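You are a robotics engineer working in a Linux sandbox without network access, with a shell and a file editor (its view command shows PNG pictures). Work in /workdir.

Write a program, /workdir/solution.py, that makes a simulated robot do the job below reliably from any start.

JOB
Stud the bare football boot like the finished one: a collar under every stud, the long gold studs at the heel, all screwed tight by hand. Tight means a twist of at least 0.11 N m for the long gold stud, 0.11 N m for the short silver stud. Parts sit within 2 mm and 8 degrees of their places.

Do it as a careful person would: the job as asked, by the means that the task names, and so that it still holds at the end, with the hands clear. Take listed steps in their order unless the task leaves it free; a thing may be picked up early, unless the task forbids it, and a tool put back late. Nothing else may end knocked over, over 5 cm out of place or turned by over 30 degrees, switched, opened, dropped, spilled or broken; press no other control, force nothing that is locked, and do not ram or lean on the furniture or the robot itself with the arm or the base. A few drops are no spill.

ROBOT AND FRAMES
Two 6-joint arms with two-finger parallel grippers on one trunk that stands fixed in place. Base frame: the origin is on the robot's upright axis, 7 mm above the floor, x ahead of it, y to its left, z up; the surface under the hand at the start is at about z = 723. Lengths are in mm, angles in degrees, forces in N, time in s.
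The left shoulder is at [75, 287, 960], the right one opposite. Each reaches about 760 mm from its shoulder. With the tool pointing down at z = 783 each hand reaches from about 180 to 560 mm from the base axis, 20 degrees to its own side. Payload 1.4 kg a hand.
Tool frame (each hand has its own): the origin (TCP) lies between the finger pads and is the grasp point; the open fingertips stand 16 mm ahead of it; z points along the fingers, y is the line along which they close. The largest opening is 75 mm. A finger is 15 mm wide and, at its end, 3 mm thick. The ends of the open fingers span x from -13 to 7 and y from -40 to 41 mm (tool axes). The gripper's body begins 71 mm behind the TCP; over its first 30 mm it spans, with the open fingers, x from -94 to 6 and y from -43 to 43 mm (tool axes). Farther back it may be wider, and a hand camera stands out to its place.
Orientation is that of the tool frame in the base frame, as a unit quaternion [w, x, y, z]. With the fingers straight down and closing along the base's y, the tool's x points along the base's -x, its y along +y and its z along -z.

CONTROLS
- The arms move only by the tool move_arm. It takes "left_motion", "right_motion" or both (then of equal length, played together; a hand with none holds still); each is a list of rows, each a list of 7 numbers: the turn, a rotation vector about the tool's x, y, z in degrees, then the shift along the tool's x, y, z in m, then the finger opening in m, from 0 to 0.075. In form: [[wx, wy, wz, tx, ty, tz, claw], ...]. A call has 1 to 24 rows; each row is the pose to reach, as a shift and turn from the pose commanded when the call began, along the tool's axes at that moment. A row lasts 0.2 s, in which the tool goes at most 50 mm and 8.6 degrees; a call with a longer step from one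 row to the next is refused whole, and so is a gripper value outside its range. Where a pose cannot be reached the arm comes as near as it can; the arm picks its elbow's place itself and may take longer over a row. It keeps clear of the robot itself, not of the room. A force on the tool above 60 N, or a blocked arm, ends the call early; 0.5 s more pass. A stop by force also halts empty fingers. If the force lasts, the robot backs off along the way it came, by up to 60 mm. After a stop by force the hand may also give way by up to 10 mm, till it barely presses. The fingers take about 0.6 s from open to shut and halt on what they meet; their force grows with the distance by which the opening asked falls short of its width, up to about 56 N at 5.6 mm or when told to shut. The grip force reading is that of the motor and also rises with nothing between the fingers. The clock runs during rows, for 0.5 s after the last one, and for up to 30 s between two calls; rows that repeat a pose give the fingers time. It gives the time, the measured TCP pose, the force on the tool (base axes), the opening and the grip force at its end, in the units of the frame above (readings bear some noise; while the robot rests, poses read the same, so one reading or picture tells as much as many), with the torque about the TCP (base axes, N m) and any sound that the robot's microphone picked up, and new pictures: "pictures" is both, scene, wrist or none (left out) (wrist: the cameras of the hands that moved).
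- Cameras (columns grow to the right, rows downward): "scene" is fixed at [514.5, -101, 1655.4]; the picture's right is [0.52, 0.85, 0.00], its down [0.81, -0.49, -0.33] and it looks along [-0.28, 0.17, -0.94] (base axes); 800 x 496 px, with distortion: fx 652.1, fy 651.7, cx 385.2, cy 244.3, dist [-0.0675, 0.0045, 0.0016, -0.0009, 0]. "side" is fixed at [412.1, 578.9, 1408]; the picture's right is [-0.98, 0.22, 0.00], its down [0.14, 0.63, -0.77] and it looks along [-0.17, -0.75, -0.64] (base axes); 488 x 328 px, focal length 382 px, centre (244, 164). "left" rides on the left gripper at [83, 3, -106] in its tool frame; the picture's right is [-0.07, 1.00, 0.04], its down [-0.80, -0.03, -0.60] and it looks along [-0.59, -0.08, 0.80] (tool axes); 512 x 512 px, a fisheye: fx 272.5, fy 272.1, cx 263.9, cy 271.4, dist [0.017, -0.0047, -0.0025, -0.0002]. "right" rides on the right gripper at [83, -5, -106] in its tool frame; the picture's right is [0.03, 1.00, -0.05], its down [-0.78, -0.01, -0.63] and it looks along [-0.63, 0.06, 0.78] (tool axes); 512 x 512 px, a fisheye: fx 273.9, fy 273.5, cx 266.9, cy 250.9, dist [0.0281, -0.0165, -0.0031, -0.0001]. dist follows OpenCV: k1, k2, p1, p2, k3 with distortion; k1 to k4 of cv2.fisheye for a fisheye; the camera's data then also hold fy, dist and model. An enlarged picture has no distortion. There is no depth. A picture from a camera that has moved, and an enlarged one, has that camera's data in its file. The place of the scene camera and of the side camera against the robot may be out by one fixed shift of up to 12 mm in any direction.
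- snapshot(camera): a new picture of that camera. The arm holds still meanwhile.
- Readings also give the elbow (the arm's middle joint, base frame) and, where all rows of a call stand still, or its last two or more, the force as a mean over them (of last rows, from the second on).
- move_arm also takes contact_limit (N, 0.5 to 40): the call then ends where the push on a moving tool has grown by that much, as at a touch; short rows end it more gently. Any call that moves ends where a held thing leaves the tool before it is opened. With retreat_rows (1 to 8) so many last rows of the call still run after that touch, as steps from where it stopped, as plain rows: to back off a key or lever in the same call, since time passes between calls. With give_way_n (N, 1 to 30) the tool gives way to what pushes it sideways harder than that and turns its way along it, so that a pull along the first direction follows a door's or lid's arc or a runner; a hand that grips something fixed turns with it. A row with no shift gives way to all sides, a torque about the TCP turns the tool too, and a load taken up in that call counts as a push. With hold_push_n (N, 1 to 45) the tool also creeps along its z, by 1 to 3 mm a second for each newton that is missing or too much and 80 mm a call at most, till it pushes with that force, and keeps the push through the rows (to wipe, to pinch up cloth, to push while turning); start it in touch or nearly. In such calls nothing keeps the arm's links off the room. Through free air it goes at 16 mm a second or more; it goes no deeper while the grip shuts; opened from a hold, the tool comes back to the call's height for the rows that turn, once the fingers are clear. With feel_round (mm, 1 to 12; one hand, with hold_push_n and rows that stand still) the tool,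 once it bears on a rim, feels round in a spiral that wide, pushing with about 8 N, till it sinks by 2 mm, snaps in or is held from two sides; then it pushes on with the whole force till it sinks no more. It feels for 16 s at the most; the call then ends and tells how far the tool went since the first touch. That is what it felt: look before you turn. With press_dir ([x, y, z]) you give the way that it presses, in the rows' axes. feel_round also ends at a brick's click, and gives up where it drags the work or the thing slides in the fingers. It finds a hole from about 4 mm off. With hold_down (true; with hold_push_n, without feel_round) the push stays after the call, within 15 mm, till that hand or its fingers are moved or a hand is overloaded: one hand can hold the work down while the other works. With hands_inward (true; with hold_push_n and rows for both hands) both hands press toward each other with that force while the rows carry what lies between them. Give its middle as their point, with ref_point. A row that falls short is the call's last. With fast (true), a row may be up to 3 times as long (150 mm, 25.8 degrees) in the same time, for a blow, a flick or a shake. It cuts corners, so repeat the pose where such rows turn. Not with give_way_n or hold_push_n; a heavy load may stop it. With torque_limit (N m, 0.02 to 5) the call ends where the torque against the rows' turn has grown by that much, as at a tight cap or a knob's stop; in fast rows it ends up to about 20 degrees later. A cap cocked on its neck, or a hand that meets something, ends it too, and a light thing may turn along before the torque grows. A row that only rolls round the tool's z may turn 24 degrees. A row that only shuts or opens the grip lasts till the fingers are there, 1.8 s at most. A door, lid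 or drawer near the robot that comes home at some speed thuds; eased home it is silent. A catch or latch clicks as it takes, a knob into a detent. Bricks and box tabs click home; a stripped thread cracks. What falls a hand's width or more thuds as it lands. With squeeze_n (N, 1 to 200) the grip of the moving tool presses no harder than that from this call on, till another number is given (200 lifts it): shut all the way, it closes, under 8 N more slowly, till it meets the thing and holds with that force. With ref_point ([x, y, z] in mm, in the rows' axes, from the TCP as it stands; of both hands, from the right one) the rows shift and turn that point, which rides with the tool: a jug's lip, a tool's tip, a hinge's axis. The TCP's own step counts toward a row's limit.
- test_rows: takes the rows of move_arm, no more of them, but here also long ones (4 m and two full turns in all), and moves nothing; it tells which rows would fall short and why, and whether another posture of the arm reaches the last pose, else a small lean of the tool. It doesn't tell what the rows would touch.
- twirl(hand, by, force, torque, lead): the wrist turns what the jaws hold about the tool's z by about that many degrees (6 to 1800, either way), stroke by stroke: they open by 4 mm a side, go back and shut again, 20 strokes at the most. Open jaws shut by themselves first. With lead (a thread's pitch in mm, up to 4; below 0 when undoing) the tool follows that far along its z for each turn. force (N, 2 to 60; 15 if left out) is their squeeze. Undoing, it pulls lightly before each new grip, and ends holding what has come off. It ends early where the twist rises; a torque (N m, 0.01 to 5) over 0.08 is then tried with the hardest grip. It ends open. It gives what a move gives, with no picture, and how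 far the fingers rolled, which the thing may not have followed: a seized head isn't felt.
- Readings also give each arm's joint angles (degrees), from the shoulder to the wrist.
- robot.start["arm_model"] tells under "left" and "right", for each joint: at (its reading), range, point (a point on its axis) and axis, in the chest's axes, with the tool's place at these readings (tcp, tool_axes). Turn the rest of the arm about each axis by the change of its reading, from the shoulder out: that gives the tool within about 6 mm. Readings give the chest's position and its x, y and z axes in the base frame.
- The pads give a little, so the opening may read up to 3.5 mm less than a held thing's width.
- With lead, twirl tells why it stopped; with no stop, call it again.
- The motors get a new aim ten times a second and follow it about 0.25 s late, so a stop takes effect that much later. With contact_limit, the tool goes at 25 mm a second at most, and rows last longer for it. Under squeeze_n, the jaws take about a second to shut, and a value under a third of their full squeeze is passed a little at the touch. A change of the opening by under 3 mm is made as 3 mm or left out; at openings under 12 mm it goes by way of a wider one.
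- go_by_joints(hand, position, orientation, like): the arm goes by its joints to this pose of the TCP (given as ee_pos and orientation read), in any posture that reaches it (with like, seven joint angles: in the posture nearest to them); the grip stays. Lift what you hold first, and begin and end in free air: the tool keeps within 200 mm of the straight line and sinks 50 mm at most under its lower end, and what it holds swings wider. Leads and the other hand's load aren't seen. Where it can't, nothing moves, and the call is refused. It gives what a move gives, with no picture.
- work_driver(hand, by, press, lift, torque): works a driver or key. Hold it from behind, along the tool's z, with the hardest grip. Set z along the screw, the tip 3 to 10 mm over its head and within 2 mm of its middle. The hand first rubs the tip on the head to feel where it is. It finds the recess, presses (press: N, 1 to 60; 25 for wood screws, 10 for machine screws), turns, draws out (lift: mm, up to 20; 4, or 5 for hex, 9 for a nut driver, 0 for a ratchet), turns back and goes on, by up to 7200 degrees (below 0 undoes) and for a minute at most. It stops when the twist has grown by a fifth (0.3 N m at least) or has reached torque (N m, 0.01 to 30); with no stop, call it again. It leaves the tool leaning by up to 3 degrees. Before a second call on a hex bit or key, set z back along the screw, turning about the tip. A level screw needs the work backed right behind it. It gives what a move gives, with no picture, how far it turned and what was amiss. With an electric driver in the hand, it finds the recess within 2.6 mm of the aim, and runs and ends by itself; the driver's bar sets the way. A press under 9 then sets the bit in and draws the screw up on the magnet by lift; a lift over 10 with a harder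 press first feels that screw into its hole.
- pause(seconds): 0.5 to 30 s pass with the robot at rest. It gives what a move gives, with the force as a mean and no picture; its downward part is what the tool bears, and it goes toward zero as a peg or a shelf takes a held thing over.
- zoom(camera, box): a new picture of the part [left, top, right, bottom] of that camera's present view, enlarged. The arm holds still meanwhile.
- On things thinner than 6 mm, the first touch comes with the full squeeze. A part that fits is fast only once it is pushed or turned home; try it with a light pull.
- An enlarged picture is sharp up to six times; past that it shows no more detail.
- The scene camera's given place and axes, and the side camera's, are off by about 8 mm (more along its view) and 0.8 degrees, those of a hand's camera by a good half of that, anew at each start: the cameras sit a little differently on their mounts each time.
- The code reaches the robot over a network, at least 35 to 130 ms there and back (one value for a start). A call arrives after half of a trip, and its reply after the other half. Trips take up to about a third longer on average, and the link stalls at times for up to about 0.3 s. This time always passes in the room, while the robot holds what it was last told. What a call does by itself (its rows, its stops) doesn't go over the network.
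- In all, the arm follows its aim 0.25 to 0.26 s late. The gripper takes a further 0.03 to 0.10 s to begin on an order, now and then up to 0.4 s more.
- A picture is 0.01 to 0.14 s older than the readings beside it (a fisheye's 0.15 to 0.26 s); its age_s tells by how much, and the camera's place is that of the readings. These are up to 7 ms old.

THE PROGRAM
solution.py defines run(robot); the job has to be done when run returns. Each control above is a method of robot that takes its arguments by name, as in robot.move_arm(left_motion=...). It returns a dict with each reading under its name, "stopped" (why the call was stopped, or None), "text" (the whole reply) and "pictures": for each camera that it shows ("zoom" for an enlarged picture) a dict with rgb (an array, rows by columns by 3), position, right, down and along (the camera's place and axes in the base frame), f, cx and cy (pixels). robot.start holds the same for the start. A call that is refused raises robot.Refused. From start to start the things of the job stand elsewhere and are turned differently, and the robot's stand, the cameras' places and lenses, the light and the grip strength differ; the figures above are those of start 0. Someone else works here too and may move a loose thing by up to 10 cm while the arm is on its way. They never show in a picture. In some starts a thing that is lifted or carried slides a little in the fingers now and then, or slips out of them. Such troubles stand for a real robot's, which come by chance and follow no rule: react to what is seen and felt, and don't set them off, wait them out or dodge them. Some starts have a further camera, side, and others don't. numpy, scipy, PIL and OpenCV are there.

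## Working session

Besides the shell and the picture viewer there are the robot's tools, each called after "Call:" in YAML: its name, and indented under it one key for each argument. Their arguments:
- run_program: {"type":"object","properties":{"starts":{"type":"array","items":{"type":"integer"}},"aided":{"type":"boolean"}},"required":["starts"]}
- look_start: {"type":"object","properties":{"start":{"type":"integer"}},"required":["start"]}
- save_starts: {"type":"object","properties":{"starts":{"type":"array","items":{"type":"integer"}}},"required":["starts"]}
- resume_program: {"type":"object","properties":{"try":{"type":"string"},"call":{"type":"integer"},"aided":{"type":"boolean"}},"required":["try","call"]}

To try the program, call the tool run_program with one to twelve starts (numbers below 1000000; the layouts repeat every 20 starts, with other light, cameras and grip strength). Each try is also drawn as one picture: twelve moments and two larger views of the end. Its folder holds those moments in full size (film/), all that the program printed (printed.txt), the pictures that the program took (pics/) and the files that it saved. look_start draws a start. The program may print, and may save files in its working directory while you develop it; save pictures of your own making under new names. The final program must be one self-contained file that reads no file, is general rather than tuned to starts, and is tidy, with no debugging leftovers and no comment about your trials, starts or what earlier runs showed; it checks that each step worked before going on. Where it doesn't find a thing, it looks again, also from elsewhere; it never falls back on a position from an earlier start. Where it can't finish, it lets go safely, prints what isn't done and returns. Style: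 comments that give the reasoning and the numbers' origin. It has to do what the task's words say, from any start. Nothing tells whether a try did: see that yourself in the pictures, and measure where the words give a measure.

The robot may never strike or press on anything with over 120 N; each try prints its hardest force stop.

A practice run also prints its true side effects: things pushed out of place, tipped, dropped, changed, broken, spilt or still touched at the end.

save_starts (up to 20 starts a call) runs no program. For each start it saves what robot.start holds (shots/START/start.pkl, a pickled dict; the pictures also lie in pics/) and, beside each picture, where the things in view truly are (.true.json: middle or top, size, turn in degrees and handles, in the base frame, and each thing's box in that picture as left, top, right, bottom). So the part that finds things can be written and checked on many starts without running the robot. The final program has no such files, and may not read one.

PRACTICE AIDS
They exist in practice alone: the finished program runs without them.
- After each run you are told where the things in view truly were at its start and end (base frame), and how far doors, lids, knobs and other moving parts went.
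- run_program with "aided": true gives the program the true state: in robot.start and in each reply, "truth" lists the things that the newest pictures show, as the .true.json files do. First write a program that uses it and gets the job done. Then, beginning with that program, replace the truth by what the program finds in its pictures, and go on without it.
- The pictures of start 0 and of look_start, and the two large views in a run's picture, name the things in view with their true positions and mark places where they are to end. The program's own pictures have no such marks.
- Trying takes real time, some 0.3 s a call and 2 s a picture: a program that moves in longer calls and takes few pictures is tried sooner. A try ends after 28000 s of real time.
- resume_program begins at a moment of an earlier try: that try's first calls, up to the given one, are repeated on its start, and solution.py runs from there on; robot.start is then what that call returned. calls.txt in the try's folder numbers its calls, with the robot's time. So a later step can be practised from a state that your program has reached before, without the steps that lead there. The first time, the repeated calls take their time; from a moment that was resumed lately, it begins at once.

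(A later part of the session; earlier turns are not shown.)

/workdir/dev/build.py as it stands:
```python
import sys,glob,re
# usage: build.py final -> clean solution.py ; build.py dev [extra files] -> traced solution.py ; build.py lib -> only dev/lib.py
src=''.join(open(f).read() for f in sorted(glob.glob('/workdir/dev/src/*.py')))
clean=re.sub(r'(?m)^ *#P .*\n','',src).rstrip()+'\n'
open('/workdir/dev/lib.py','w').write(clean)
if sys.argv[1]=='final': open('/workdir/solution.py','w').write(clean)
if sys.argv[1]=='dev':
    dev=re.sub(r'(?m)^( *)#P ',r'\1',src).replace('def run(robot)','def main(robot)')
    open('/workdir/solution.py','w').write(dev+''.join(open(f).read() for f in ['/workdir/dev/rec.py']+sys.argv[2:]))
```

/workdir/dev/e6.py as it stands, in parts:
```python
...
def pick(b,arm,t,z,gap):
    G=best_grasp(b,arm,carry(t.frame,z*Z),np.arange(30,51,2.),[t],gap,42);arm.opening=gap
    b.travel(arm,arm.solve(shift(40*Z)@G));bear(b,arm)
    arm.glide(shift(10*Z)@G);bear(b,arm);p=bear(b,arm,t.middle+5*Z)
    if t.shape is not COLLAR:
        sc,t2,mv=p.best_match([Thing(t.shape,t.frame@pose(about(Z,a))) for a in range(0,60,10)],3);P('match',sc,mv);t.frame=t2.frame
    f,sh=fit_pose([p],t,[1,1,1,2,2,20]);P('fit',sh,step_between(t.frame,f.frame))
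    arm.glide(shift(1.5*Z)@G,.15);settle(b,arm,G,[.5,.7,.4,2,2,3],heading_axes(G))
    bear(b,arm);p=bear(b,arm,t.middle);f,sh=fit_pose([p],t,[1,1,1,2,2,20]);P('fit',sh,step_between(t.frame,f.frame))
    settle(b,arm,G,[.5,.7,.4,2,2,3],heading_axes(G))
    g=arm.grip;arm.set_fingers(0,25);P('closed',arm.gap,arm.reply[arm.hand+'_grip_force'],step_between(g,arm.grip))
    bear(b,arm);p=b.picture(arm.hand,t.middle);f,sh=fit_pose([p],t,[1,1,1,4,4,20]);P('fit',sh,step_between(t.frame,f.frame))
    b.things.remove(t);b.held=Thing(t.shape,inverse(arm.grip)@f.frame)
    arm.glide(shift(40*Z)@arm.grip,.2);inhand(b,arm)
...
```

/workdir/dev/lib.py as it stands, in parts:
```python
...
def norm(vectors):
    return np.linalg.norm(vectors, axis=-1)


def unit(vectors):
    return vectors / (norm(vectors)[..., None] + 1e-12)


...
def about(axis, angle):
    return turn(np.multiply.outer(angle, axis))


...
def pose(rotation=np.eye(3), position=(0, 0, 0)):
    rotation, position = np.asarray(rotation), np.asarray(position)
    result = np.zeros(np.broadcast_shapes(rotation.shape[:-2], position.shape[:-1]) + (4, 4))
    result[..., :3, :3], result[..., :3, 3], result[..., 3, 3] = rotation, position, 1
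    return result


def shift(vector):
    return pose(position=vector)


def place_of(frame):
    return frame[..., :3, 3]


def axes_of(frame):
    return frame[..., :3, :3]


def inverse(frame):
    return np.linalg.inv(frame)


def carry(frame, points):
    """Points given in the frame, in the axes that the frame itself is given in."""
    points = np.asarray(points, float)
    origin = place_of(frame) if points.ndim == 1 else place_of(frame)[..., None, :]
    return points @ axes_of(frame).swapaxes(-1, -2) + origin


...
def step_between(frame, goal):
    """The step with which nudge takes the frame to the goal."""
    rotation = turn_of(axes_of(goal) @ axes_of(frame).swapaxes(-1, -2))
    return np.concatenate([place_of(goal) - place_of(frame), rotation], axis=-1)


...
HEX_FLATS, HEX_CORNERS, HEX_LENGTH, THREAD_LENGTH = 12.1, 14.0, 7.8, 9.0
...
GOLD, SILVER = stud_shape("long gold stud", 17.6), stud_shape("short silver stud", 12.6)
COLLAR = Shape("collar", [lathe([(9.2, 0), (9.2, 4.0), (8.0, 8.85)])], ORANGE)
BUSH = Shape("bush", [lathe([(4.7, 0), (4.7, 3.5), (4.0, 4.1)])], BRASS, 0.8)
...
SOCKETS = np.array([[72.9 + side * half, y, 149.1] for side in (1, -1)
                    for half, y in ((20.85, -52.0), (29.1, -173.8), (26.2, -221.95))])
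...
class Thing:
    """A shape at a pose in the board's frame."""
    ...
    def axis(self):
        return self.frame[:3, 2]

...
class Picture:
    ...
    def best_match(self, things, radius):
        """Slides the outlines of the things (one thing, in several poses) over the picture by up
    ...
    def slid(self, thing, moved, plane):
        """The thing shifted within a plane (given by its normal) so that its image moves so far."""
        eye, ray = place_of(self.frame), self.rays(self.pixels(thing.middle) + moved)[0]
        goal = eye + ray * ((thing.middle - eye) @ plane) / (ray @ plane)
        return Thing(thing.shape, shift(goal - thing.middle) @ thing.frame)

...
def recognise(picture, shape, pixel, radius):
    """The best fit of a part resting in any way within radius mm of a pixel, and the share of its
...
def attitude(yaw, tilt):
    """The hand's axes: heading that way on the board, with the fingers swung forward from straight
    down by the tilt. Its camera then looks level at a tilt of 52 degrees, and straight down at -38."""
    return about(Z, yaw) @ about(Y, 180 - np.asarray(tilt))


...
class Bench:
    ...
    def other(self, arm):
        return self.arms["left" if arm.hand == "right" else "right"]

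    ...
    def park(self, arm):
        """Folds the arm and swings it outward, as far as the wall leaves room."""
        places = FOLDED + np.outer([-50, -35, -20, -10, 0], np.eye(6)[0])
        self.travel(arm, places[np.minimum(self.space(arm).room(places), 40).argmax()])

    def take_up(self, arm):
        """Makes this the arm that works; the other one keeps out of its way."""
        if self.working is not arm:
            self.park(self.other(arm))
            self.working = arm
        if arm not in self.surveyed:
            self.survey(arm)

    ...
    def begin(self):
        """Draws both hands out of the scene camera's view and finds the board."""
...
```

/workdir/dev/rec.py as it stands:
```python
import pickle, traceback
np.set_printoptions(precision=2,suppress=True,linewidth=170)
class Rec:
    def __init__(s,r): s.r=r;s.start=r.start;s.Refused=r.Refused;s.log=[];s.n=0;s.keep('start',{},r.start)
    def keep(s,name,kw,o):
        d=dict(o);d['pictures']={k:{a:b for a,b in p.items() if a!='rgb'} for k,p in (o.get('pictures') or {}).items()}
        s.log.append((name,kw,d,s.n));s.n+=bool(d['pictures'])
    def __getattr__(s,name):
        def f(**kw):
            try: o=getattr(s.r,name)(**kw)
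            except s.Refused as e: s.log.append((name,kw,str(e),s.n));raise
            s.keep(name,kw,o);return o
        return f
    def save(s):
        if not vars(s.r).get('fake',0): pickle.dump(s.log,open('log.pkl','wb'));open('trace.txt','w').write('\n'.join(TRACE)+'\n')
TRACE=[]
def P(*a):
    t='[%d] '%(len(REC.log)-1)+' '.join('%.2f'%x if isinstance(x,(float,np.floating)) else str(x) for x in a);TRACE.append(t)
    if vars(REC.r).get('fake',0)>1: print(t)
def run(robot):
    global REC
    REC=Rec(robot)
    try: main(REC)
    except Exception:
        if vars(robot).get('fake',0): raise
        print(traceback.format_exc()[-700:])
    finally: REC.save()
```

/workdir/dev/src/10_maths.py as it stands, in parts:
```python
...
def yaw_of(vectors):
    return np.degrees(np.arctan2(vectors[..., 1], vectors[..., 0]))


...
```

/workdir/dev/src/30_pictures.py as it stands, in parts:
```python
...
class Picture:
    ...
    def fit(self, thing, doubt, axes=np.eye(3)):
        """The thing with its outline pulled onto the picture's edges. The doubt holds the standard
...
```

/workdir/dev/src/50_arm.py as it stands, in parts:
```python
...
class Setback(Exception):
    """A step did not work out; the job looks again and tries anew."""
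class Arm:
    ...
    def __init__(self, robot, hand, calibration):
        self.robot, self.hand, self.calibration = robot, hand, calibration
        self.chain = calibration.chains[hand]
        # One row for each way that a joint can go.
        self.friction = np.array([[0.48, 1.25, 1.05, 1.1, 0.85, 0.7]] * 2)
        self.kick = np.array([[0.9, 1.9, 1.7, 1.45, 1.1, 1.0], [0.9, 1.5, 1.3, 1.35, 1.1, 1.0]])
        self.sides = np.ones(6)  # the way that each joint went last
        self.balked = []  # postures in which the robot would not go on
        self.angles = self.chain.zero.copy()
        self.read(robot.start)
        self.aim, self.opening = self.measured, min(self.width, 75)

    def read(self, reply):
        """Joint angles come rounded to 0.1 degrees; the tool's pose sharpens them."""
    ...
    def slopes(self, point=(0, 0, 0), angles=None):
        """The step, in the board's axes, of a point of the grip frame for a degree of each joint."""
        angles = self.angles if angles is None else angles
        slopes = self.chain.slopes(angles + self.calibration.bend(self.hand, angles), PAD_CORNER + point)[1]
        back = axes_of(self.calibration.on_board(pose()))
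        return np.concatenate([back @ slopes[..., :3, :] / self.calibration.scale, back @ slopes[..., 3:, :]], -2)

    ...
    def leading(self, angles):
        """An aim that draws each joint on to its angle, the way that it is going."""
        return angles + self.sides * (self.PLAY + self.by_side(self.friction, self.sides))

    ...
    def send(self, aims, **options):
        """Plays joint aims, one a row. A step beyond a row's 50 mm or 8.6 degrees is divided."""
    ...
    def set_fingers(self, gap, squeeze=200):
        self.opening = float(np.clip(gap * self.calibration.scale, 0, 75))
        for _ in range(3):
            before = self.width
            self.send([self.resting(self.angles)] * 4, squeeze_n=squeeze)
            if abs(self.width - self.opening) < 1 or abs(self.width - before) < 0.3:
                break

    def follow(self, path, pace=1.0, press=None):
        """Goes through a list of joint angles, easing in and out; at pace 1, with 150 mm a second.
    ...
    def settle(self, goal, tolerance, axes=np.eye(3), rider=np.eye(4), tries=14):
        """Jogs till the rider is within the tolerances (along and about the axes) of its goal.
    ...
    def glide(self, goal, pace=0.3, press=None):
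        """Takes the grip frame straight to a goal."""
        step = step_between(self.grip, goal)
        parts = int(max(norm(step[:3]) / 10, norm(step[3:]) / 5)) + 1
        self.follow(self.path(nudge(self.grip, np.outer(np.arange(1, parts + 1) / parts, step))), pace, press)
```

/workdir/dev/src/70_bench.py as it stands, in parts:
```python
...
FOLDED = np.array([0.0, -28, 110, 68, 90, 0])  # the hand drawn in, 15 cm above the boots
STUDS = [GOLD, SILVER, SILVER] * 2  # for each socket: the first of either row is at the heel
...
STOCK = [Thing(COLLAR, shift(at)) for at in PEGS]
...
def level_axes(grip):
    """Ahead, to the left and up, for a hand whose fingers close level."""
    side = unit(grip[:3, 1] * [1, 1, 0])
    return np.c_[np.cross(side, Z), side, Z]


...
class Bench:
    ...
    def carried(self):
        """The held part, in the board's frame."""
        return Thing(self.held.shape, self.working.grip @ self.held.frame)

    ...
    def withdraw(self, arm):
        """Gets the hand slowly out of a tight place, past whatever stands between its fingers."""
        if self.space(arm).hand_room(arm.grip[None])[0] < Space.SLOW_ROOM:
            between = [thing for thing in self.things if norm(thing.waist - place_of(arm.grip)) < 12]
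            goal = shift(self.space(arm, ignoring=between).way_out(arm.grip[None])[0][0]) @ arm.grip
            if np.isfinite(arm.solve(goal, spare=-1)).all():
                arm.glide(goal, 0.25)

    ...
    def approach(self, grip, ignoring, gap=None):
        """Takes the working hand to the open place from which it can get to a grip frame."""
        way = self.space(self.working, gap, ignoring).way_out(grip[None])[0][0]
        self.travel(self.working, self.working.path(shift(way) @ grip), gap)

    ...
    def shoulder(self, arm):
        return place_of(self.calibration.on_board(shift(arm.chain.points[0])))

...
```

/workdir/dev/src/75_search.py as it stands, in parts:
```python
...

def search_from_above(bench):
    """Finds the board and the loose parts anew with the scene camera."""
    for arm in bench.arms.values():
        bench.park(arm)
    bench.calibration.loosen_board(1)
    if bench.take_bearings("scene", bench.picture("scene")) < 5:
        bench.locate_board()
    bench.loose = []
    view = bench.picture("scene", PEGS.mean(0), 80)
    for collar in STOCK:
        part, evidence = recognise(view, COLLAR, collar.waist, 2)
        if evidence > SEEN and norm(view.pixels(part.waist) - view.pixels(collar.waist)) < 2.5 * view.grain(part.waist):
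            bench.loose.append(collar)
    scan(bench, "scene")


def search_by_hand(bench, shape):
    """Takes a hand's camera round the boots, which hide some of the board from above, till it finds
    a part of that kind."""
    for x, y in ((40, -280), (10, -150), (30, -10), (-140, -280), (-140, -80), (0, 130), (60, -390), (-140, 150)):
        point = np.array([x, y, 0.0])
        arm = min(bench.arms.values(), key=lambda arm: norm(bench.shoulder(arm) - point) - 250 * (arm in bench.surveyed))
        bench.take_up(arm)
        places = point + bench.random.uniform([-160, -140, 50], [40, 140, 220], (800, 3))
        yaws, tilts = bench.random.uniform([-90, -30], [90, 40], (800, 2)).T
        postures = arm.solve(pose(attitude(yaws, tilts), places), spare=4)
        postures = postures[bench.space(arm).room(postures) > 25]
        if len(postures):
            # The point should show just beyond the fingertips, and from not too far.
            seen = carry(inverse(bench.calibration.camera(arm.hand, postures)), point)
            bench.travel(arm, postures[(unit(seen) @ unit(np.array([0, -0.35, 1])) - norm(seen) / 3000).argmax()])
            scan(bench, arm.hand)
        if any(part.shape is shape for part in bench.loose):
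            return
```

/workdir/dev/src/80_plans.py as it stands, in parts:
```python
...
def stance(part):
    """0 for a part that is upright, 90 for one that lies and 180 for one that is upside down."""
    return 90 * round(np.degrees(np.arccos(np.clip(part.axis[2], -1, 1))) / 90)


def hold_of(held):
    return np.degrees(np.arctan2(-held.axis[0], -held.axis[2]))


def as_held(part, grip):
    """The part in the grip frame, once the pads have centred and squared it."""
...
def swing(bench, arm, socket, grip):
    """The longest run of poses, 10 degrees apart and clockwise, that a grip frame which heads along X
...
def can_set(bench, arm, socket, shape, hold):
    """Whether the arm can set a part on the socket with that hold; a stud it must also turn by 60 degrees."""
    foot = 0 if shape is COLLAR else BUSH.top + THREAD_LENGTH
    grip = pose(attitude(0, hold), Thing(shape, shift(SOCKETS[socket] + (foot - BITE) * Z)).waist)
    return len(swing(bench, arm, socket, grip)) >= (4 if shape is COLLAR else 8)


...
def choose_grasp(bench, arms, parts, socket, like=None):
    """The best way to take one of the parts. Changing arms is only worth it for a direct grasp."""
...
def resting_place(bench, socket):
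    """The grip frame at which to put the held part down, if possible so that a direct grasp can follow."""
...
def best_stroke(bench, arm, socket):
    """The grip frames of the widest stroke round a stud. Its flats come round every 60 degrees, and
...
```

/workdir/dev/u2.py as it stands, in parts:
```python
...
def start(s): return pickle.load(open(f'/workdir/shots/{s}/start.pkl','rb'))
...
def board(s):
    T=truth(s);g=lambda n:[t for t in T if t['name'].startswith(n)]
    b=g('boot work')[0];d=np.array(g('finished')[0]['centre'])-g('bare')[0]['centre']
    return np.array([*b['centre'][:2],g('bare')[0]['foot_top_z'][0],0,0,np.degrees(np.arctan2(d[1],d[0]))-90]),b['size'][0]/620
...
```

```bash
cd /workdir && cat > dev/src/85_handling.py <<'EOF'
# ---------------------------------------------------------------------------------------------
# Taking parts up and putting them down
# ---------------------------------------------------------------------------------------------

CARRYING_SQUEEZE = 24  # N


def gripping(arm, shape):
    """Whether the fingers have closed on such a part across its axis. The pads give by 1 to 2 mm."""
    return 14 < arm.gap < 19 if shape is COLLAR else HEX_FLATS - 2.2 < arm.gap < HEX_CORNERS + 0.5


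def examine(bench, part):
    """Looks closely at a loose part and gives it as it is now."""
    seen, evidence = recognise(bench.look(part.waist), part.shape, part.waist, 8)
    #P P('  examine', part.shape.name, evidence, seen.waist - part.waist, part.axis, seen.axis)
    if evidence < SEEN:
        raise Setback(f"a {part.shape.name} is no longer where it was seen")
    if part in STOCK and norm(seen.waist - part.waist) < 2.5:
        return part
    bench.loose[bench.loose.index(part)] = seen
    return seen


def close_in(bench, grasp, socket):
    """Goes over the part and looks at it, till the grasp planned for what it sees is the one at hand."""
    for _ in range(4):
        #P P(' grasp', grasp.arm.hand, grasp.part.shape.name, grasp.part.waist, 'cost', grasp.cost, 'gap', grasp.gap, 'yaw', yaw_of(level_axes(grasp.grip)[:, 0]), 'tilt', np.degrees(np.arcsin(-grasp.grip[2, 0])), grasp.direct)
        bench.approach(grasp.grip, [grasp.part], grasp.gap)
        earlier, part = grasp.grip, examine(bench, grasp.part)
        grasp = choose_grasp(bench, [grasp.arm], [part], socket, like=earlier)
        if norm(step_between(earlier, grasp.grip)) < 9:
            return grasp
    raise Setback(f"it is not clear how a {grasp.part.shape.name} lies")


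def come_down(bench, grip, point):
    """Takes the hand the last way to a grip frame, lining it up before its fingertips pass a part."""
    arm, axes = bench.working, level_axes(grip)
    halfway = shift(15 * unit(place_of(arm.grip) - place_of(grip))) @ grip
    arm.glide(halfway)
    bench.look(point)
    arm.settle(halfway, [1.5, 1, 2, 3, 3, 3], axes)
    arm.glide(shift(2 * Z) @ grip, 0.15)
    bench.look(point)
    if arm.settle(grip, [0.5, 0.8, 0.45, 2, 2, 3], axes, tries=10) > 3:
        raise Setback("the fingers did not get down to their place")


def pick_up(bench, grasp):
    arm, part = grasp.arm, grasp.part
    bench.misses.append(grasp.grip)
    come_down(bench, grasp.grip, part.waist)
    arm.set_fingers(0, CARRYING_SQUEEZE)
    #P P('  closed', arm.gap, arm.reply[arm.hand + '_grip_force'], step_between(grasp.grip, arm.grip))
    if arm.gap < 4 or (grasp.direct and not gripping(arm, part.shape)):
        arm.set_fingers(grasp.gap)
        raise Setback(f"the fingers did not get hold of a {part.shape.name}")
    bench.misses.pop()
    bench.loose.remove(part)
    bench.held = as_held(part, arm.grip)
    if stance(part) == 0:
        arm.glide(shift((THREAD_LENGTH + 3) * Z) @ arm.grip, 0.15)  # straight off its peg or out of its hole
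    bench.withdraw(arm)


def check_grip(bench):
    if bench.working.gap < 4:
        name, bench.held = bench.held.shape.name, None
        raise Setback(f"a {name} slipped out of the fingers")


def see_held(bench):
    """Takes the hand's bearings and measures how the part sits in the fingers, where it may have slid
    or swung. Gives the picture."""
    check_grip(bench)
    arm, picture = bench.working, bench.look(bench.carried.waist)
    part, side = bench.carried, arm.grip[:3, 1]
    ahead = unit(np.cross(side, np.cross(part.waist - place_of(picture.frame), side)))
    swung = pose(about(side, np.array([0, -8, 8, -16, 16, -26, 26])), part.waist) @ shift(-part.waist) @ part.frame
    _, guess, moved = picture.best_match([Thing(part.shape, frame) for frame in swung], 6)
    guess = picture.slid(guess, moved, ahead)
    # One camera tells depth poorly, so that is kept from the grasp unless the part has plainly moved.
    slipped = norm(step_between(part.frame, guess.frame)) > 2
    doubt = [2, 0.5, 1, 1, 6, 3] if slipped else [0.03, 0.5, 1, 1, 0.1, 3]
    seen = picture.fit(guess, doubt, np.c_[ahead, side, np.cross(ahead, side)])
    #P A = np.c_[ahead, side, np.cross(ahead, side)]; free = picture.fit(guess, [2, 0.5, 1, 1, 6, 3], A); rel = lambda t: (step_between(part.frame @ shift(4 * Z), t.frame @ shift(4 * Z)).reshape(2, 3) @ A).ravel()
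    #P P('    held', 'SLIPPED' * int(slipped), picture.evidence(seen), rel(seen), 'free', rel(free)[[0, 4]], 'gap', arm.gap)
    if picture.evidence(seen) < SEEN or not gripping(arm, part.shape):
        raise Setback(f"the {part.shape.name} no longer sits well in the fingers")
    bench.held = Thing(part.shape, inverse(arm.grip) @ seen.frame)
    return picture


def set_aside(bench, socket):
    """Puts the held part down where it is easier to take."""
    check_grip(bench)
    arm, grip = bench.working, resting_place(bench, socket)
    #P P(' aside', place_of(grip), yaw_of(level_axes(grip)[:, 0]))
    bench.approach(grip, [bench.held])
    check_grip(bench)
    arm.glide(shift(4 * Z) @ grip, 0.25)
    bench.look(bench.carried.waist)
    arm.settle(grip, [4, 4, 0.6, 3, 3, 3], tries=6)
    bench.loose.append(bench.carried)
    bench.held = None
    arm.set_fingers(arm.gap + 14)
    bench.withdraw(arm)


def fetch(bench, socket, shape):
    """Ends with a part of that kind in a hand that can set it on the socket."""
    for _ in range(6):
        if not any(part.shape is shape for part in bench.loose):
            search_by_hand(bench, shape)
        parts = [part for part in bench.loose if part.shape is shape]
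        if not parts:
            raise Setback(f"no loose {shape.name} is to be seen")
        grasp = choose_grasp(bench, [bench.working, bench.other(bench.working)], parts, socket)
        known = grasp.arm in bench.surveyed
        bench.take_up(grasp.arm)
        if known:  # else the plan is made anew, with the arm as it truly is
            grasp = close_in(bench, grasp, socket)
            pick_up(bench, grasp)
            if grasp.direct:
                return
            set_aside(bench, socket)
    raise Setback(f"no {shape.name} could be taken the right way round")


EOF
cat > dev/src/90_fitting.py <<'EOF'
# ---------------------------------------------------------------------------------------------
# Fitting collars and studs
# ---------------------------------------------------------------------------------------------

LEAD = 0.8  # mm a turn, as on any M5 thread
SEAT = COLLAR.top - 0.5  # how high over its socket a tight stud's hexagon shows
TIGHT = 0.16  # N m: the 0.11 that is asked for, and twice the scatter of the reading
OFFSETS = (0, 0.8, -0.8, 1.6, -1.6)  # tried along the line of sight, where the camera is least sure


def see_fitted(picture, socket, shape, height):
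    """The part as it shows on a socket at about that height; None if it is not there or not upright."""
    at = SOCKETS[socket] + height * Z
    ahead = unit((at - place_of(picture.frame)) * [1, 1, 0])
    spins = [0] if shape is COLLAR else range(0, 60, 6)
    _, guess, moved = picture.best_match([Thing(shape, pose(about(Z, spin), at)) for spin in spins], 5)
    part = picture.fit(picture.slid(guess, moved, ahead), [0.1, 0.5, 1, 4, 2, 10], np.c_[ahead, np.cross(Z, ahead), Z])
    #P P('    fitted', shape.name, picture.evidence(part), step_between(shift(SOCKETS[socket]), part.frame))
    off = norm((place_of(part.frame) - at)[:2])
    return part if picture.evidence(part) > SEEN / 2 and off < 2 and part.axis[2] > np.cos(np.radians(8)) else None


def height_of(part, socket):
    return (place_of(part.frame) - SOCKETS[socket])[2]


def bring(bench, socket, count):
    """Takes the held part near its socket. Gives so many grip frames, going round clockwise, in which
    its lower end is on the bush."""
    held = bench.held
    grip = pose(attitude(0, hold_of(held)))
    grip = shift(SOCKETS[socket] + BUSH.top * Z - carry(grip @ held.frame, held.shape.bottom * Z)) @ grip
    grips = swing(bench, bench.working, socket, grip)
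    #P P(' bring', socket, held.shape.name, 'hold', hold_of(held), 'run', len(grips), 'corner', place_of(grip) - SOCKETS[socket])
    if len(grips) < count:
        raise Setback(f"the {held.shape.name} cannot be brought to its socket the way it is held")
    grips = grips[(len(grips) - count) // 2:][:count]
    bench.approach(grips[0], [held])
    return grips


def lower_onto(bench, socket, grip, offset):
    """Lines the held part up over the bush, by eye, and lets it down. The shoulder alone makes
    that move: joints that stay stuck cannot spoil the aim."""
    arm, shape, (ahead, side, _) = bench.working, bench.held.shape, level_axes(grip).T
    top, hover = SOCKETS[socket] + BUSH.top * Z + offset * ahead, 4 if shape is COLLAR else 7
    sinking = arm.slopes(carry(bench.held.frame, shape.bottom * Z), arm.path(grip))[:3, 1]
    up = -unit(sinking)
    axes = np.c_[unit(np.cross(side, up)), unit(np.cross(up, np.cross(side, up))), up]
    for look in range(7):
        picture = see_held(bench)
        end = bench.held.frame @ shift(shape.bottom * Z)
        goal = pose(attitude(yaw_of(ahead), hold_of(bench.held)) @ axes_of(end), top + hover * up)
        off = (place_of(arm.grip @ end) - top) @ axes
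        #P P('   off', off)
        if look == 0:
            if shape is not COLLAR and not see_fitted(picture, socket, COLLAR, 0):
                del bench.fitted[socket, COLLAR]
                raise Setback("a collar is gone from its socket")
            arm.glide(shift(2 * up) @ goal @ inverse(end), 0.25)
        elif look > 1 and norm(off[:2]) < 0.2 + 0.08 * look:
            break
        else:
            arm.settle(goal, [0.25, 0.25, 2, 2, 2, 5], axes, end)
    drop = (place_of(arm.grip @ end) - top) @ up + 3 + (BUSH.top if shape is COLLAR else 0)
    arm.follow([arm.angles + np.eye(6)[1] * drop / norm(sinking)], 0.1, press=0)
    #P P('   down', (place_of(arm.grip @ end) - top) @ level_axes(grip))
    check_grip(bench)


def fit_collar(bench, socket):
    arm, (grip,) = bench.working, bring(bench, socket, 1)
    for offset in OFFSETS:
        lower_onto(bench, socket, grip, offset)
        if height_of(bench.carried, socket) < BUSH.top / 2:
            break
        arm.glide(shift(8 * Z) @ arm.grip, 0.2)
    else:
        raise Setback("a collar does not go over its bush")
    bench.held, collar = None, Thing(COLLAR, shift(SOCKETS[socket]))
    bench.fitted[socket, COLLAR] = collar
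    arm.set_fingers(OPEN)
    seen = see_fitted(bench.look(collar.waist), socket, COLLAR, 0)
    if not seen or abs(height_of(seen, socket)) > 1.5:
        bench.loose.append(bench.fitted.pop((socket, COLLAR)))
        raise Setback("a collar did not stay on its socket")


def comes_off(arm):
    """A light pull: the soft arm makes a few newtons of an aim that lies 8 mm higher."""
    before = arm.grip
    arm.glide(shift(8 * Z) @ before, 0.15, press=0)
    #P P('   pull', step_between(before, arm.grip), arm.gap)
    return step_between(before, arm.grip)[2] > 4


def start_thread(bench, socket):
    """Stands the held stud on its bush and turns it, pressing lightly, till the thread has caught."""
    arm, shape, grips = bench.working, bench.held.shape, bring(bench, socket, 7)
    for offset in OFFSETS:
        lower_onto(bench, socket, grips[0], offset)
        # From here on the stud may be fast, and whatever goes wrong, the hand must let go before it leaves.
        held, stud, bench.held = bench.held, bench.carried, None
        bench.fitted[socket, shape] = stud
        tip = carry(stud.frame, shape.bottom * Z)
        arm.follow(arm.path(pose(about(Z, -10.0 * np.arange(1, 7)), tip) @ shift(-tip) @ arm.grip), press=3)
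        #P P('   turned', carry(arm.grip @ held.frame, shape.bottom * Z) - SOCKETS[socket] - BUSH.top * Z, arm.gap)
        if not comes_off(arm):
            return
        bench.held = held
        del bench.fitted[socket, shape]
    raise Setback(f"the thread of a {shape.name} does not catch")


def tighten(arm, stroke, idle):
    """Turns the gripped stud in steps of 5 degrees till it stands fast and its corners force the jaws
    apart. Gives the greatest twist on it, or None if it ran free. Joint friction shows in the torque,
    so the readings taken while it runs free (idle) are the zero."""
    path, closed, twist = arm.path(stroke), arm.gap, 0
    for before, after in zip(path, path[1:]):
        arm.sides = np.sign(after - before)
        for angles in ((before + after) / 2, after):
            arm.send([arm.leading(angles)])
            reading = arm.reply[arm.hand + "_moment"][2]
            twist, closed = max(twist, reading - np.median(idle)), min(closed, arm.gap)
            #P TW.append((reading, round(arm.gap, 1)))
            if arm.gap > closed + 0.55 or twist > 2 * TIGHT:
                return twist
            idle.append(reading)
    return None


def screw_down(bench, socket):
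    """Runs a started stud down stroke by stroke, and tightens it."""
    arm, shape, stroke = bench.working, STUDS[socket], best_stroke(bench, bench.working, socket)
    if not len(stroke):
        arm = bench.other(arm)
        bench.take_up(arm)
        stroke = best_stroke(bench, arm, socket)
    if not len(stroke):
        raise Setback(f"no hand can turn a {shape.name}")
    stud, lead = bench.fitted[socket, shape], LEAD * (len(stroke) // 6) / 6
    #P P(' stroke', len(stroke), np.degrees(np.arcsin(-stroke[0][2, 0])), yaw_of(level_axes(stroke[0])[:, 0]))
    if norm(place_of(arm.grip) - stud.waist) > 12:
        bench.approach(stroke[0], [stud], OPEN)
        come_down(bench, stroke[0], stud.waist)
    height, unseen, squeeze = height_of(stud, socket), np.inf, 35
    for _ in range(int(8 / lead)):
        arm.set_fingers(OPEN)
        nearest = norm(step_between(arm.grip, stroke)).argmin()
        arm.follow(arm.path(shift(2 * Z) @ stroke[nearest::-1]))
        if unseen > min(1, height - SEAT - 0.5) and unseen > 0:
            stud = see_fitted(bench.look(SOCKETS[socket] + (height + 4) * Z), socket, shape, height)
            if stud:
                bench.fitted[socket, shape], height = stud, height_of(stud, socket)
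            unseen = 0
        arm.settle(stroke[0], [1, 0.8, 1, 2, 2, 3], level_axes(stroke[0]))
        running = height - SEAT > lead + 0.3
        arm.set_fingers(0, 12 if running else squeeze)
        #P P('   closed', arm.gap, 'height', height, running)
        if not gripping(arm, shape):
            del bench.fitted[socket, shape]
            raise Setback(f"a {shape.name} is not on its socket")
        if running:
            arm.follow(arm.path(stroke[1:]), 1.2, press=1)
            #P P('   ran', step_between(stroke[-1], arm.grip), arm.gap, arm.reply[arm.hand + '_moment'][2])
            height, unseen = height - lead, unseen + lead
            continue
        twist = tighten(arm, stroke, arm.idle_twists)
        #P P('   tighten', twist, TW[-8:], len(TW), np.median(arm.idle_twists)); TW.clear()
        if twist is not None and twist < TIGHT:
            squeeze = 55
        elif twist is not None:
            arm.set_fingers(OPEN)
            stud = see_fitted(bench.look(SOCKETS[socket] + (SEAT + 4) * Z), socket, shape, SEAT)
            if not stud or abs(height_of(stud, socket) - SEAT) > 1:
                raise Setback(f"a {shape.name} stands fast, but not on its collar")
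            bench.fitted[socket, shape], bench.twists[socket] = stud, twist
            return
    raise Setback(f"a {shape.name} does not get tight")


EOF
cat > dev/src/95_job.py <<'EOF'
# ---------------------------------------------------------------------------------------------
# The job
# ---------------------------------------------------------------------------------------------

NAMES = [f"{row} {place}" for row in ("far", "near") for place in ("heel", "middle", "toe")]
PATIENCE = 6  # setbacks at one step before it is left undone


def take_stock(bench):
    """Gets the hands out of the way and finds the board and the loose parts."""
    arm = bench.working or bench.arms["right"]
    if arm.gap < 4:
        bench.held = None
    if not bench.held and arm.opening == 0:
        arm.set_fingers(OPEN)
    search_from_above(bench)
    if arm not in bench.surveyed:
        bench.take_up(arm)
        search_from_above(bench)


def do_step(bench, socket, shape, setbacks):
    if (socket, shape) not in bench.fitted:
        if bench.held and (bench.held.shape is not shape or setbacks % 2 == 0):
            set_aside(bench, socket)  # the same hold has failed twice, so the part is taken afresh
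        if not bench.held:
            fetch(bench, socket, shape)
        (fit_collar if shape is COLLAR else start_thread)(bench, socket)
    if shape is not COLLAR:
        screw_down(bench, socket)
        print(f"{NAMES[socket]}: {shape.name} on its collar, twisted with {bench.twists[socket]:.2f} N m")


def steps_left(bench):
    """Collars before studs, and far sockets first, so that the hand need not reach over a stud."""
    order = np.argsort(-norm(SOCKETS - bench.shoulder(bench.arms["right"])))
    return ([(socket, COLLAR) for socket in order if (socket, COLLAR) not in bench.fitted]
            + [(socket, STUDS[socket]) for socket in order if socket not in bench.twists])


def do_job(bench):
    setbacks, up_to_date = Counter(), False
    while True:
        steps = [(socket, shape) for socket, shape in steps_left(bench)
                 if setbacks[socket, shape] < PATIENCE and (shape is COLLAR or (socket, COLLAR) in bench.fitted)]
        if not steps:
            return
        try:
            #P P('STEP', steps[0][0], steps[0][1].name, 'time', bench.arms['right'].reply['time'])
            if not up_to_date:
                take_stock(bench)
            do_step(bench, *steps[0], setbacks[steps[0]])
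            up_to_date = True
        except (Setback, bench.robot.Refused) as trouble:
            print(f"{NAMES[steps[0][0]]}: {trouble}")
            #P P('SETBACK', trouble); LIMIT(sum(setbacks.values()))
            setbacks[steps[0]] += 1
            up_to_date = False


def stand_clear(bench):
    """Puts down what is still held, lets go and folds the arms."""
    arm = bench.working
    try:
        if bench.held and arm.gap > 4:
            set_aside(bench, 0)
        arm.set_fingers(OPEN)
        bench.park(arm)
    except (Setback, bench.robot.Refused) as trouble:
        print(f"The {arm.hand} hand is not back at rest: {trouble}")


def run(robot):
    bench = Bench(robot)
    try:
        bench.begin()
        do_job(bench)
    except (Setback, robot.Refused) as trouble:
        print(trouble)
    if bench.working:
        stand_clear(bench)
    undone = [f"{NAMES[socket]} {shape.name}" for socket, shape in steps_left(bench)]
    print("Not done: " + ", ".join(undone) if undone else "All six studs are on their collars and tight.")
EOF
python3 - <<'EOF'
def sub(f,a,b):
    s=open('/workdir/dev/'+f).read();assert s.count(a)==1,(f,a);open('/workdir/dev/'+f,'w').write(s.replace(a,b))
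sub('src/50_arm.py','''        self.balked = []''','''        self.idle_twists = [0.1] * 5  # torques read while a stud turns freely; at first, the wrist's friction
        self.balked = []''')
sub('src/90_fitting.py','def tighten(arm, stroke, idle):','def tighten(arm, stroke):')
sub('src/90_fitting.py','runs free (idle) are','runs free are')
sub('src/90_fitting.py','np.median(idle)','np.median(arm.idle_twists)')
sub('src/90_fitting.py','            idle.append','            arm.idle_twists.append')
sub('src/90_fitting.py','tighten(arm, stroke, arm.idle_twists)','tighten(arm, stroke)')
sub('src/95_job.py','''    search_from_above(bench)
    if arm not in bench.surveyed:
        bench.take_up(arm)
        search_from_above(bench)
''','''    bench.take_up(arm)
    search_from_above(bench)
''')
sub('rec.py','TRACE=[]\n','''TRACE=[];TW=[];MAXSET=4
def LIMIT(n):
    if n>=MAXSET: raise RuntimeError('too many setbacks')
''')
EOF
cat > dev/sub.py <<'EOF'
def sub(f,a,b):
    f='/workdir/dev/'+(f if '/' in f or not f[0].isdigit() else 'src/'+[n for n in __import__('os').listdir('/workdir/dev/src') if n.startswith(f)][0])
    s=open(f).read();assert s.count(a)==1,(f,s.count(a),a);open(f,'w').write(s.replace(a,b))
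EOF
python3 dev/build.py dev && python3 -m pyflakes dev/lib.py 2>&1 | head; wc -l dev/lib.py; cat dev/t4.py | head -30
```

```text
python3.13: No module named pyflakes
1969 dev/lib.py
from t1 import *
if not os.path.exists('/tmp/prof.pkl'):
    cal,pics=calibrate('006',0);cal.lessons=None
    P={}
    for r in('005','002'):
        for k,p in calibrate(r,0,False,cal)[1].items():
            if 'zoom' in k: P[r+k[:3]]=p
    pickle.dump(P,open('/tmp/prof.pkl','wb'))
P=pickle.load(open('/tmp/prof.pkl','rb'))
def grid(p,T,k=20,W=500,H=700,z0=-4):
    eye=carry(inverse(T),place_of(p.frame));x=unit(np.cross(eye,Z));print('elev',np.degrees(np.arcsin(unit(eye)[2])),norm(eye))
    U,V=np.meshgrid(np.arange(W),np.arange(H));Q=(U.ravel()[:,None]-W/2)/k*x+(z0+V.ravel()[:,None]/k)*Z
    im=p.colours(p.pixels(carry(T,Q)).reshape(H,W,2));im=(255*(im/255)**.7).astype(np.uint8)[:,:,::-1].copy();o=im.copy()
    for x in range(-12,13,2):
        cv2.line(o,(int(W/2+x*k),0),(int(W/2+x*k),H),(0,255,255));cv2.putText(im,str(x),(int(W/2+x*k),12),0,.4,(0,0,255))
    for z in range(-14,40,2):
        cv2.line(o,(0,int((z-z0)*k)),(W,int((z-z0)*k)),(0,255,255));cv2.putText(im,str(z),(0,int((z-z0)*k)),0,.4,(0,0,255))
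    return cv2.addWeighted(im,.8,o,.2,0)
def recentre(p,t):
    u=p.sight(t,2)
    if u is None: print('no sight');return t
    return p.slid(t,u-p.pixels(t.middle),unit(t.middle-place_of(p.frame)))
if __name__=='__main__':
    print(list(P));ims=[]
    for k,sh,S in(('005026',COLLAR,FINISHED_SOCKETS),('005029',COLLAR,FINISHED_SOCKETS),('005015',BUSH,SOCKETS)):
        p=P[k];S=S[p.shows(S)];c=S[norm(S-place_of(p.frame)).argmin()];t=recentre(p,Thing(sh,shift(c)));print(place_of(t.frame)-c);ims.append(grid(p,t.frame))
    show(ims)
```

```bash
cd /workdir && cat > dev/t7.py <<'EOF'
from u2 import *
from multiprocessing import Pool
class R: pass
def fake(s):
    r=R();r.start=start(s);b=Bench(r);B,sc=board(s);c=b.calibration;c.values[c.index['board']]=B;c.values[c.index['scale']]=sc
    for a in b.arms.values(): a.angles=FOLDED+np.eye(6)[0]*(-35 if a.hand=='left' else 0)
    b.working=b.arms['right'];return b
def one(s):
    b=fake(s);o='%2d'%s;t=time.time()
    for k in range(6):
        o+=' |'
        for h in('right','left'):
            a=b.arms[h];o+=' '+''.join('c' if can_set(b,a,k,COLLAR,x) else '.' for x in (42,48))+''.join('s' if can_set(b,a,k,GOLD,x) else '.' for x in (58,68))+str(len(best_stroke(b,a,k))//6)
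    return o+' %.1f'%(time.time()-t)
if __name__=='__main__': print('\n'.join(Pool(2).map(one,range(20))))
EOF
timeout 550 dev/py dev/t7.py
```

```text
 0 | ccss2 ccss1 | ccss2 .c..1 | ccss2 ....1 | ccss2 ccss2 | ccss3 ccss1 | ccs.3 cc..1 3.5
 1 | ccss2 ccss2 | ccss2 cc..1 | ccss2 .c..0 | ccss2 ccss2 | ccs.3 ccss1 | ccs.3 cc..1 3.9
 2 | ccss2 ccss1 | ccss2 .c..1 | ccs.2 ....0 | ccss3 ccss2 | ccs.3 cc..1 | cc..3 ....0 3.8
 3 | ccss2 ...s1 | ccss2 ....0 | ccss2 ....0 | ccss2 ccss1 | ccss3 ....0 | ccss3 ....0 2.8
 4 | ccss2 ....1 | ccss2 ....0 | ccss2 ....0 | ccss2 .css1 | ccss3 ....0 | ccss3 ....0 2.6
 5 | ccss2 ....0 | ccss2 ....0 | ccss2 ....0 | ccss2 ...s1 | ccss3 ....0 | ccss3 ....0 2.4
 6 | ...s1 .c.s1 | .css1 ....0 | .css1 ....0 | .css1 ccss1 | ccss2 ....0 | ccss2 ....0 2.0
 7 | ccss2 ccss1 | ccss2 ....0 | ccss2 ....0 | ccss2 ccss2 | ccss2 .css1 | ccss2 ....1 2.9
 8 | ccss2 ccss2 | ccss2 .c..1 | ccss2 ....0 | ccss2 ccss2 | ccss3 ccs.1 | ccss3 .c..1 3.6
 9 | ccss2 .c..0 | ccss3 ....0 | ccs.3 ....0 | ccs.3 cc..1 | ccs.3 ....0 | ccs.3 ....0 2.9
10 | ccss1 ccss1 | ccss2 ....0 | ccss2 ....0 | ccss2 ccss1 | ccss2 .css1 | ccss2 ....1 2.6
11 | ccs.1 ccss2 | ccss2 ccss2 | ccss2 cc.s1 | ccss1 ccss2 | ccss2 ccss2 | ccss2 ccss1 3.2
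12 | ....0 ccss1 | .css1 .c.s1 | .css1 ....1 | ...s1 ccss2 | ccss1 ccss1 | ccss2 ccss1 2.6
13 | .css1 .c.s1 | ccss1 ....0 | ccss1 ....0 | ccss1 ccss1 | ccss2 ...s1 | ccss2 ....0 2.3
14 | ccss2 ccss2 | ccss2 .c..1 | ccss2 ....0 | ccss2 ccss2 | ccss3 ccss1 | ccs.3 .c..1 3.5
15 | ccss1 ccss1 | ccss2 .c..1 | ccss2 ....0 | ccss2 ccss2 | ccss2 ccss1 | ccss2 ccss1 3.2
16 | ccss1 ccss2 | ccss2 ccss1 | ccss2 cc..1 | ccss1 ccss2 | ccss2 ccss2 | ccss2 ccss1 3.4
17 | ccss1 ccss2 | ccss2 ccss1 | ccss2 cc..1 | ccss2 ccss2 | ccss2 ccss2 | ccss2 ccss1 3.7
18 | ccss1 ccss1 | ccss2 ....0 | ccss2 ....0 | ccss2 ccss1 | ccss2 ...s1 | ccss2 ....0 2.8
19 | .css1 ccss1 | .css1 ....0 | ccss1 ....0 | ccss1 ccss1 | ccss2 .css1 | ccss2 ....0 2.5
```

```bash
cd /workdir && dev/py - <<'EOF'
from sub import sub
sub('80','(42, 36, 48, 30)','(42, 36, 48, 52, 30, 56)')
EOF
python3 dev/build.py dev
```

```text
(no output)
```

Call:
run_program:
  starts: [2]

```text
start 2: the program ran to its end; ended at 973 s after 1039 calls; force stops 0; side effects: none; picture: runs/014_start2/film.png
truly, at the start (base frame, mm): stud collar middle [321.0, 116.0, 746.0], turned -101.0 degrees; stud collar middle [310.0, 63.0, 746.0], turned -101.0 degrees; stud collar middle [299.0, 11.0, 746.0], turned -101.0 degrees; stud collar middle [373.0, 105.0, 746.0], turned -101.0 degrees; stud collar middle [363.0, 53.0, 746.0], turned -101.0 degrees; stud collar middle [352.0, 0.0, 746.0], turned -101.0 degrees; long gold stud middle [261.0, -97.0, 741.0], turned 56.0 degrees; long gold stud middle [340.0, -226.0, 741.0], turned -31.0 degrees; short silver stud middle [278.0, -26.0, 741.0], turned -114.0 degrees; short silver stud middle [289.0, -153.0, 750.0], turned -101.0 degrees; short silver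 stud middle [226.0, -218.0, 741.0], turned 53.0 degrees; short silver stud middle [226.0, -269.0, 741.0], turned -100.0 degrees; bare football boot middle [443.0, -182.0, 813.0], turned -101.0 degrees; finished football boot middle [503.0, 119.0, 824.0], turned -101.0 degrees; boot work board middle [400.0, -24.0, 737.0], turned -101.0 degrees
truly, at the end (base frame, mm): stud collar middle [482.0, -94.0, 891.0], turned -144.0 degrees; stud collar middle [453.0, -262.0, 891.0], turned -163.0 degrees; stud collar middle [402.0, -252.0, 891.0], turned -163.0 degrees; stud collar middle [409.0, -203.0, 891.0], turned -140.0 degrees; stud collar middle [441.0, -85.0, 891.0], turned -129.0 degrees; stud collar middle [466.0, -215.0, 891.0], turned -157.0 degrees; long gold stud middle [261.0, -97.0, 741.0], turned 56.0 degrees; long gold stud middle [238.0, -379.0, 733.0], turned 79.0 degrees; short silver stud middle [278.0, -26.0, 741.0], turned -114.0 degrees; short silver stud middle [289.0, -153.0, 750.0], turned -101.0 degrees; short silver stud middle [226.0, -218.0, 741.0], turned 53.0 degrees; short silver stud middle [226.0, -269.0, 741.0], turned -100.0 degrees; finished football boot middle [503.0, 119.0, 824.0], turned -101.0 degrees; boot work board middle [400.0, -24.0, 737.0], turned -101.0 degrees; bare football boot middle [443.0, -182.0, 813.0], turned -101.0 degrees
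far heel: a collar is gone from its socket
far heel: no loose collar is to be seen
far heel: no loose collar is to be seen
far heel: no loose collar is to be seen
far heel: no loose collar is to be seen
ck(f"no loose {shape.name} is to be seen")
<run_path>.Setback: no loose collar is to be seen

During handling of the above exception, another exception occurred:

Traceback (most recent call last):
  File "solution.py", line 2020, in run
    try: main(REC)
         ~~~~^^^^^
  File "solution.py", line 1989, in main
    do_job(bench)
    ~~~~~~^^^^^^^
  File "solution.py", line 1968, in do_job
    P('SETBACK', trouble); LIMIT(sum(setbacks.values()))
                           ~~~~~^^^^^^^^^^^^^^^^^^^^^^^^
  File "solution.py", line 2013, in LIMIT
    if n>=MAXSET: raise RuntimeError('too many setbacks')
                  ^^^^^^^^^^^^^^^^^^^^^^^^^^^^^^^^^^^^^^^
RuntimeError: too many setbacks
```

```bash
cd /workdir; cat > dev/tr <<'EOF'
#!/bin/bash
# dev/tr RUN from to [grep-v pattern]
awk -v a=$2 -v b=$3 '{n=substr($1,2)+0; if(n>=a&&n<=b)print}' /workdir/runs/$1/trace.txt | grep -Ev "${4:-^$}" | sed -E 's/ +/ /g; s/\[ /[/g; s/ \]/]/g; s/([ [-])0\./\1./g' | cut -c1-170
EOF
chmod +x dev/tr; dev/tr 014_start2 0 200; echo ...; grep -n "STEP\|SETBACK" runs/014_start2/trace.txt
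```

```text
[5] STEP 0 collar time 4.80
[31] SURVEY right 7 scale 100.55 board [388.85 -22.78 735.52 -.01 .49 -11.01] eye [.53 1.68 2.47 -.37 .01 .27] fr [.35 1.12 1.03 .97 .9 .68]
[47] found scene long gold stud [-120.52 -98.07 6.03] [.93 -.38 -.] 60.60
[47] found scene long gold stud [-18.4 -208.19 6.06] [-.33 -.94 -.04] 56.95
[47] found scene short silver stud [-123.56 -271.96 6.05] [-1. -.03 -.01] 50.40
[47] found scene short silver stud [-129.07 -223.7 6.07] [.9 -.43 .01] 48.75
[47] found scene short silver stud [-120.85 -25.39 6.05] [-.98 .22 -.02] 35.15
[47] found scene short silver stud [-82.25 -147.47 15.96] [.03 -.01 1.] 34.55
[47] grasp right collar [-104.55 120.7 10.] cost .00 gap 33 yaw 70.00 tilt 42.00 True
[51] look 7 of 9 [.94 -.11 1. .05 -.09 .06]
[51] examine collar 39.90 [.16 .2 .01] [. . 1.] [.01 . 1.]
[54] look 6 of 8 [.15 -.2 .37 .05 .09 -.04]
[54] settle 0 [1.02 .53 -.59 -.09 -.24 .31]
[57] look 5 of 8 [.35 -.05 .08 -.05 -.08 .04]
[67] settle 9 [.58 -.43 -.73 -.04 -.16 -.3]
[69] closed 15.91 20.50 [-.23 -.54 .73 -.13 .11 .24]
[71] bring 0 collar hold 41.84 run 14 corner [-.69 . 5.73]
[74] look 9 of 4 [-.06 .29 .36 . -.08 -.05]
[74] held 25.75 [.02 -.01 .1 -.13 .3 .51] free [.71 .2] gap 15.91
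[74] off [-4.59 -1.15 35.39]
[77] look 9 of 4 [.46 .29 .09 .05 -.05 .01]
[77] held 24.70 [.01 .03 .05 -.23 .08 .96] free [.42 -.03] gap 15.91
[77] off [-.19 -1.14 5.33]
[79] settle 2 [.12 -.22 -1.14 -.61 -.34 .63]
[81] look 9 of 4 [.28 -.19 -.06 .05 .01 -.07]
[81] held 24.70 [.01 -.03 -.02 -. .09 -.03] free [.55 -.09] gap 15.91
[81] off [.04 -.11 5.07]
[82] down [-.51 -.21 -4.53]
[85] look 8 of 4 [.31 -.41 .18 -.02 -.06 -.07]
[85] fitted collar 30.00 [.06 -.14 -.53 .27 -1.38 -2.47]
[85] STEP 3 collar time 115.40
[85] grasp right collar [-51.35 67.5 10.] cost .07 gap 33 yaw 60.00 tilt 42.00 True
[90] look 6 of 8 [.02 .37 .3 .02 -.02 .01]
[90] examine collar 39.40 [.02 .09 -.18] [. . 1.] [. . 1.]
[93] look 5 of 6 [.38 -.05 .23 -.03 -.1 -.01]
[94] settle 1 [-1.16 -.49 -1.45 -.07 .57 .43]
[97] look 4 of 5 [-.34 .35 .34 .02 -.05 .07]
[99] settle 2 [.3 -.08 .42 .34 .02 -.55]
[101] closed 15.91 25.10 [.05 -.33 -.47 -.08 -.24 .54]
[103] bring 3 collar hold 42.05 run 18 corner [-.37 . 4.53]
[106] look 11 of 8 [.38 -.25 .23 .02 -.03 -.18]
[106] held 23.30 [.03 -.16 .62 -.39 .71 -1.32] free [2.4 .31] gap 15.91
[106] off [-7.08 -1.61 35.71]
[109] look 9 of 7 [.21 . -.21 .06 .06 -.]
[109] held SLIPPED 23.30 [4.54 .19 -.61 -.88 30.35 1.41] free [4.54 30.35] gap 15.91
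[109] off [3.15 .74 3.47]
[123] settle 13 [-.24 -.07 -3.36 .02 -22.53 -.36]
[125] look 9 of 6 [-.08 .45 .02 .02 .02 .03]
[125] held 22.10 [. -.16 -.03 .03 -.04 .85] free [.38 .05] gap 15.91
[125] off [.48 .29 7.39]
[139] settle 13 [-.21 .34 -3.38 .2 -22.4 -.43]
[141] look 9 of 7 [-.21 .42 -.19 -.03 .03 .04]
[141] held 22.80 [. .1 .02 -.26 -.02 -1.1] free [.41 .2] gap 15.91
[141] off [.36 .21 7.24]
[142] down [1.3 .26 -3.97]
[145] look 9 of 6 [.11 .18 .12 -.01 .02 -.02]
[145] fitted collar 32.10 [-.08 .07 -.1 .33 -.29 1.19]
[145] STEP 1 collar time 187.60
[145] grasp right collar [-51.35 14.3 10.] cost .11 gap 33 yaw 60.00 tilt 42.00 True
[149] look 7 of 10 [-.37 -.31 -.03 -.03 .02 -.02]
[149] examine collar 39.55 [-.1 -.06 -.26] [. . 1.] [.01 . 1.]
[152] look 5 of 8 [-.11 -.16 .06 -.02 -.06 .02]
[153] settle 1 [-.1 .12 .03 .16 .28 -.19]
[156] look 4 of 8 [-.14 -.2 -.09 .01 .02 -.07]
[161] settle 5 [-.09 -.14 .43 .29 -.36 -.75]
[163] closed 15.91 25.80 [-.52 .31 -.43 -.5 -.05 .8]
[164] bring 1 collar hold 41.59 run 16 corner [-.09 . 4.57]
[168] look 7 of 8 [-. -.46 -.02 .11 .04 -.08]
[168] held 23.15 [.03 -.15 .14 1.86 .59 -11.11] free [1.98 .48] gap 15.52
[168] off [-6.76 -2.14 35.81]
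[171] look 6 of 8 [.51 -.79 .14 .03 -.03 -.08]
[171] held 22.80 [.02 .09 .03 .71 .3 -1.98] free [1.7 -.19] gap 15.52
[171] off [.34 -1.38 6.35]
[176] settle 5 [-.07 .02 -.62 -.97 -.65 1.13]
[178] look 6 of 8 [.13 .07 -.07 .05 -.01 .01]
[178] held 22.65 [.01 .04 -. -.29 .1 1.55] free [1.67 -.6] gap 15.52
[178] off [.23 .06 4.58]
[179] down [2.77 .53 -.57]
[182] look 6 of 8 [-.06 .31 -.24 .02 . .03]
[182] held 22.65 [.01 -.08 -.04 .29 .12 -1.44] free [1.97 -.64] gap 15.52
[182] off [.07 .05 6.33]
[185] look 6 of 8 [.3 -.31 .18 .03 -.05 -.06]
[185] held 22.80 [.01 .07 .04 -.39 .03 2.02] free [1.63 -.69] gap 15.52
[185] off [.82 -.62 6.39]
[189] settle 4 [.09 .01 -.13 -.85 -.4 .91]
[191] look 6 of 8 [-. .25 .32 .06 -.06 .02]
[191] held 23.65 [.01 -.02 .01 -.27 -.01 1.14] free [1.63 -.77] gap 15.52
[191] off [-.08 .2 4.48]
[192] down [-.13 .54 -.55]
[195] look 6 of 8 [.07 .14 -.12 .01 -.02 .01]
[195] held 23.65 [.01 .07 -.01 -.22 .02 .88] free [1.54 -.68] gap 15.52
[195] off [.77 .04 7.24]
[198] look 6 of 8 [.37 -.52 . .02 -.03 -.08]
[198] held 23.15 [.01 -. . -.22 . 1.05] free [1.45 -.65] gap 15.52
[198] off [.65 .11 6.87]
...
1:[5] STEP 0 collar time 4.80
31:[85] STEP 3 collar time 115.40
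58:[145] STEP 1 collar time 187.60
107:[212] STEP 2 collar time 258.10
194:[325] STEP 4 collar time 369.80
247:[398] STEP 5 collar time 447.50
274:[442] STEP 0 long gold stud time 496.00
300:[487] SETBACK a collar is gone from its socket
301:[487] STEP 0 collar time 566.50
311:[630] SETBACK no loose collar is to be seen
312:[630] STEP 0 collar time 667.80
319:[760] SETBACK no loose collar is to be seen
320:[760] STEP 0 collar time 775.50
327:[893] SETBACK no loose collar is to be seen
328:[893] STEP 0 collar time 871.00
335:[1039] SETBACK no loose collar is to be seen
```

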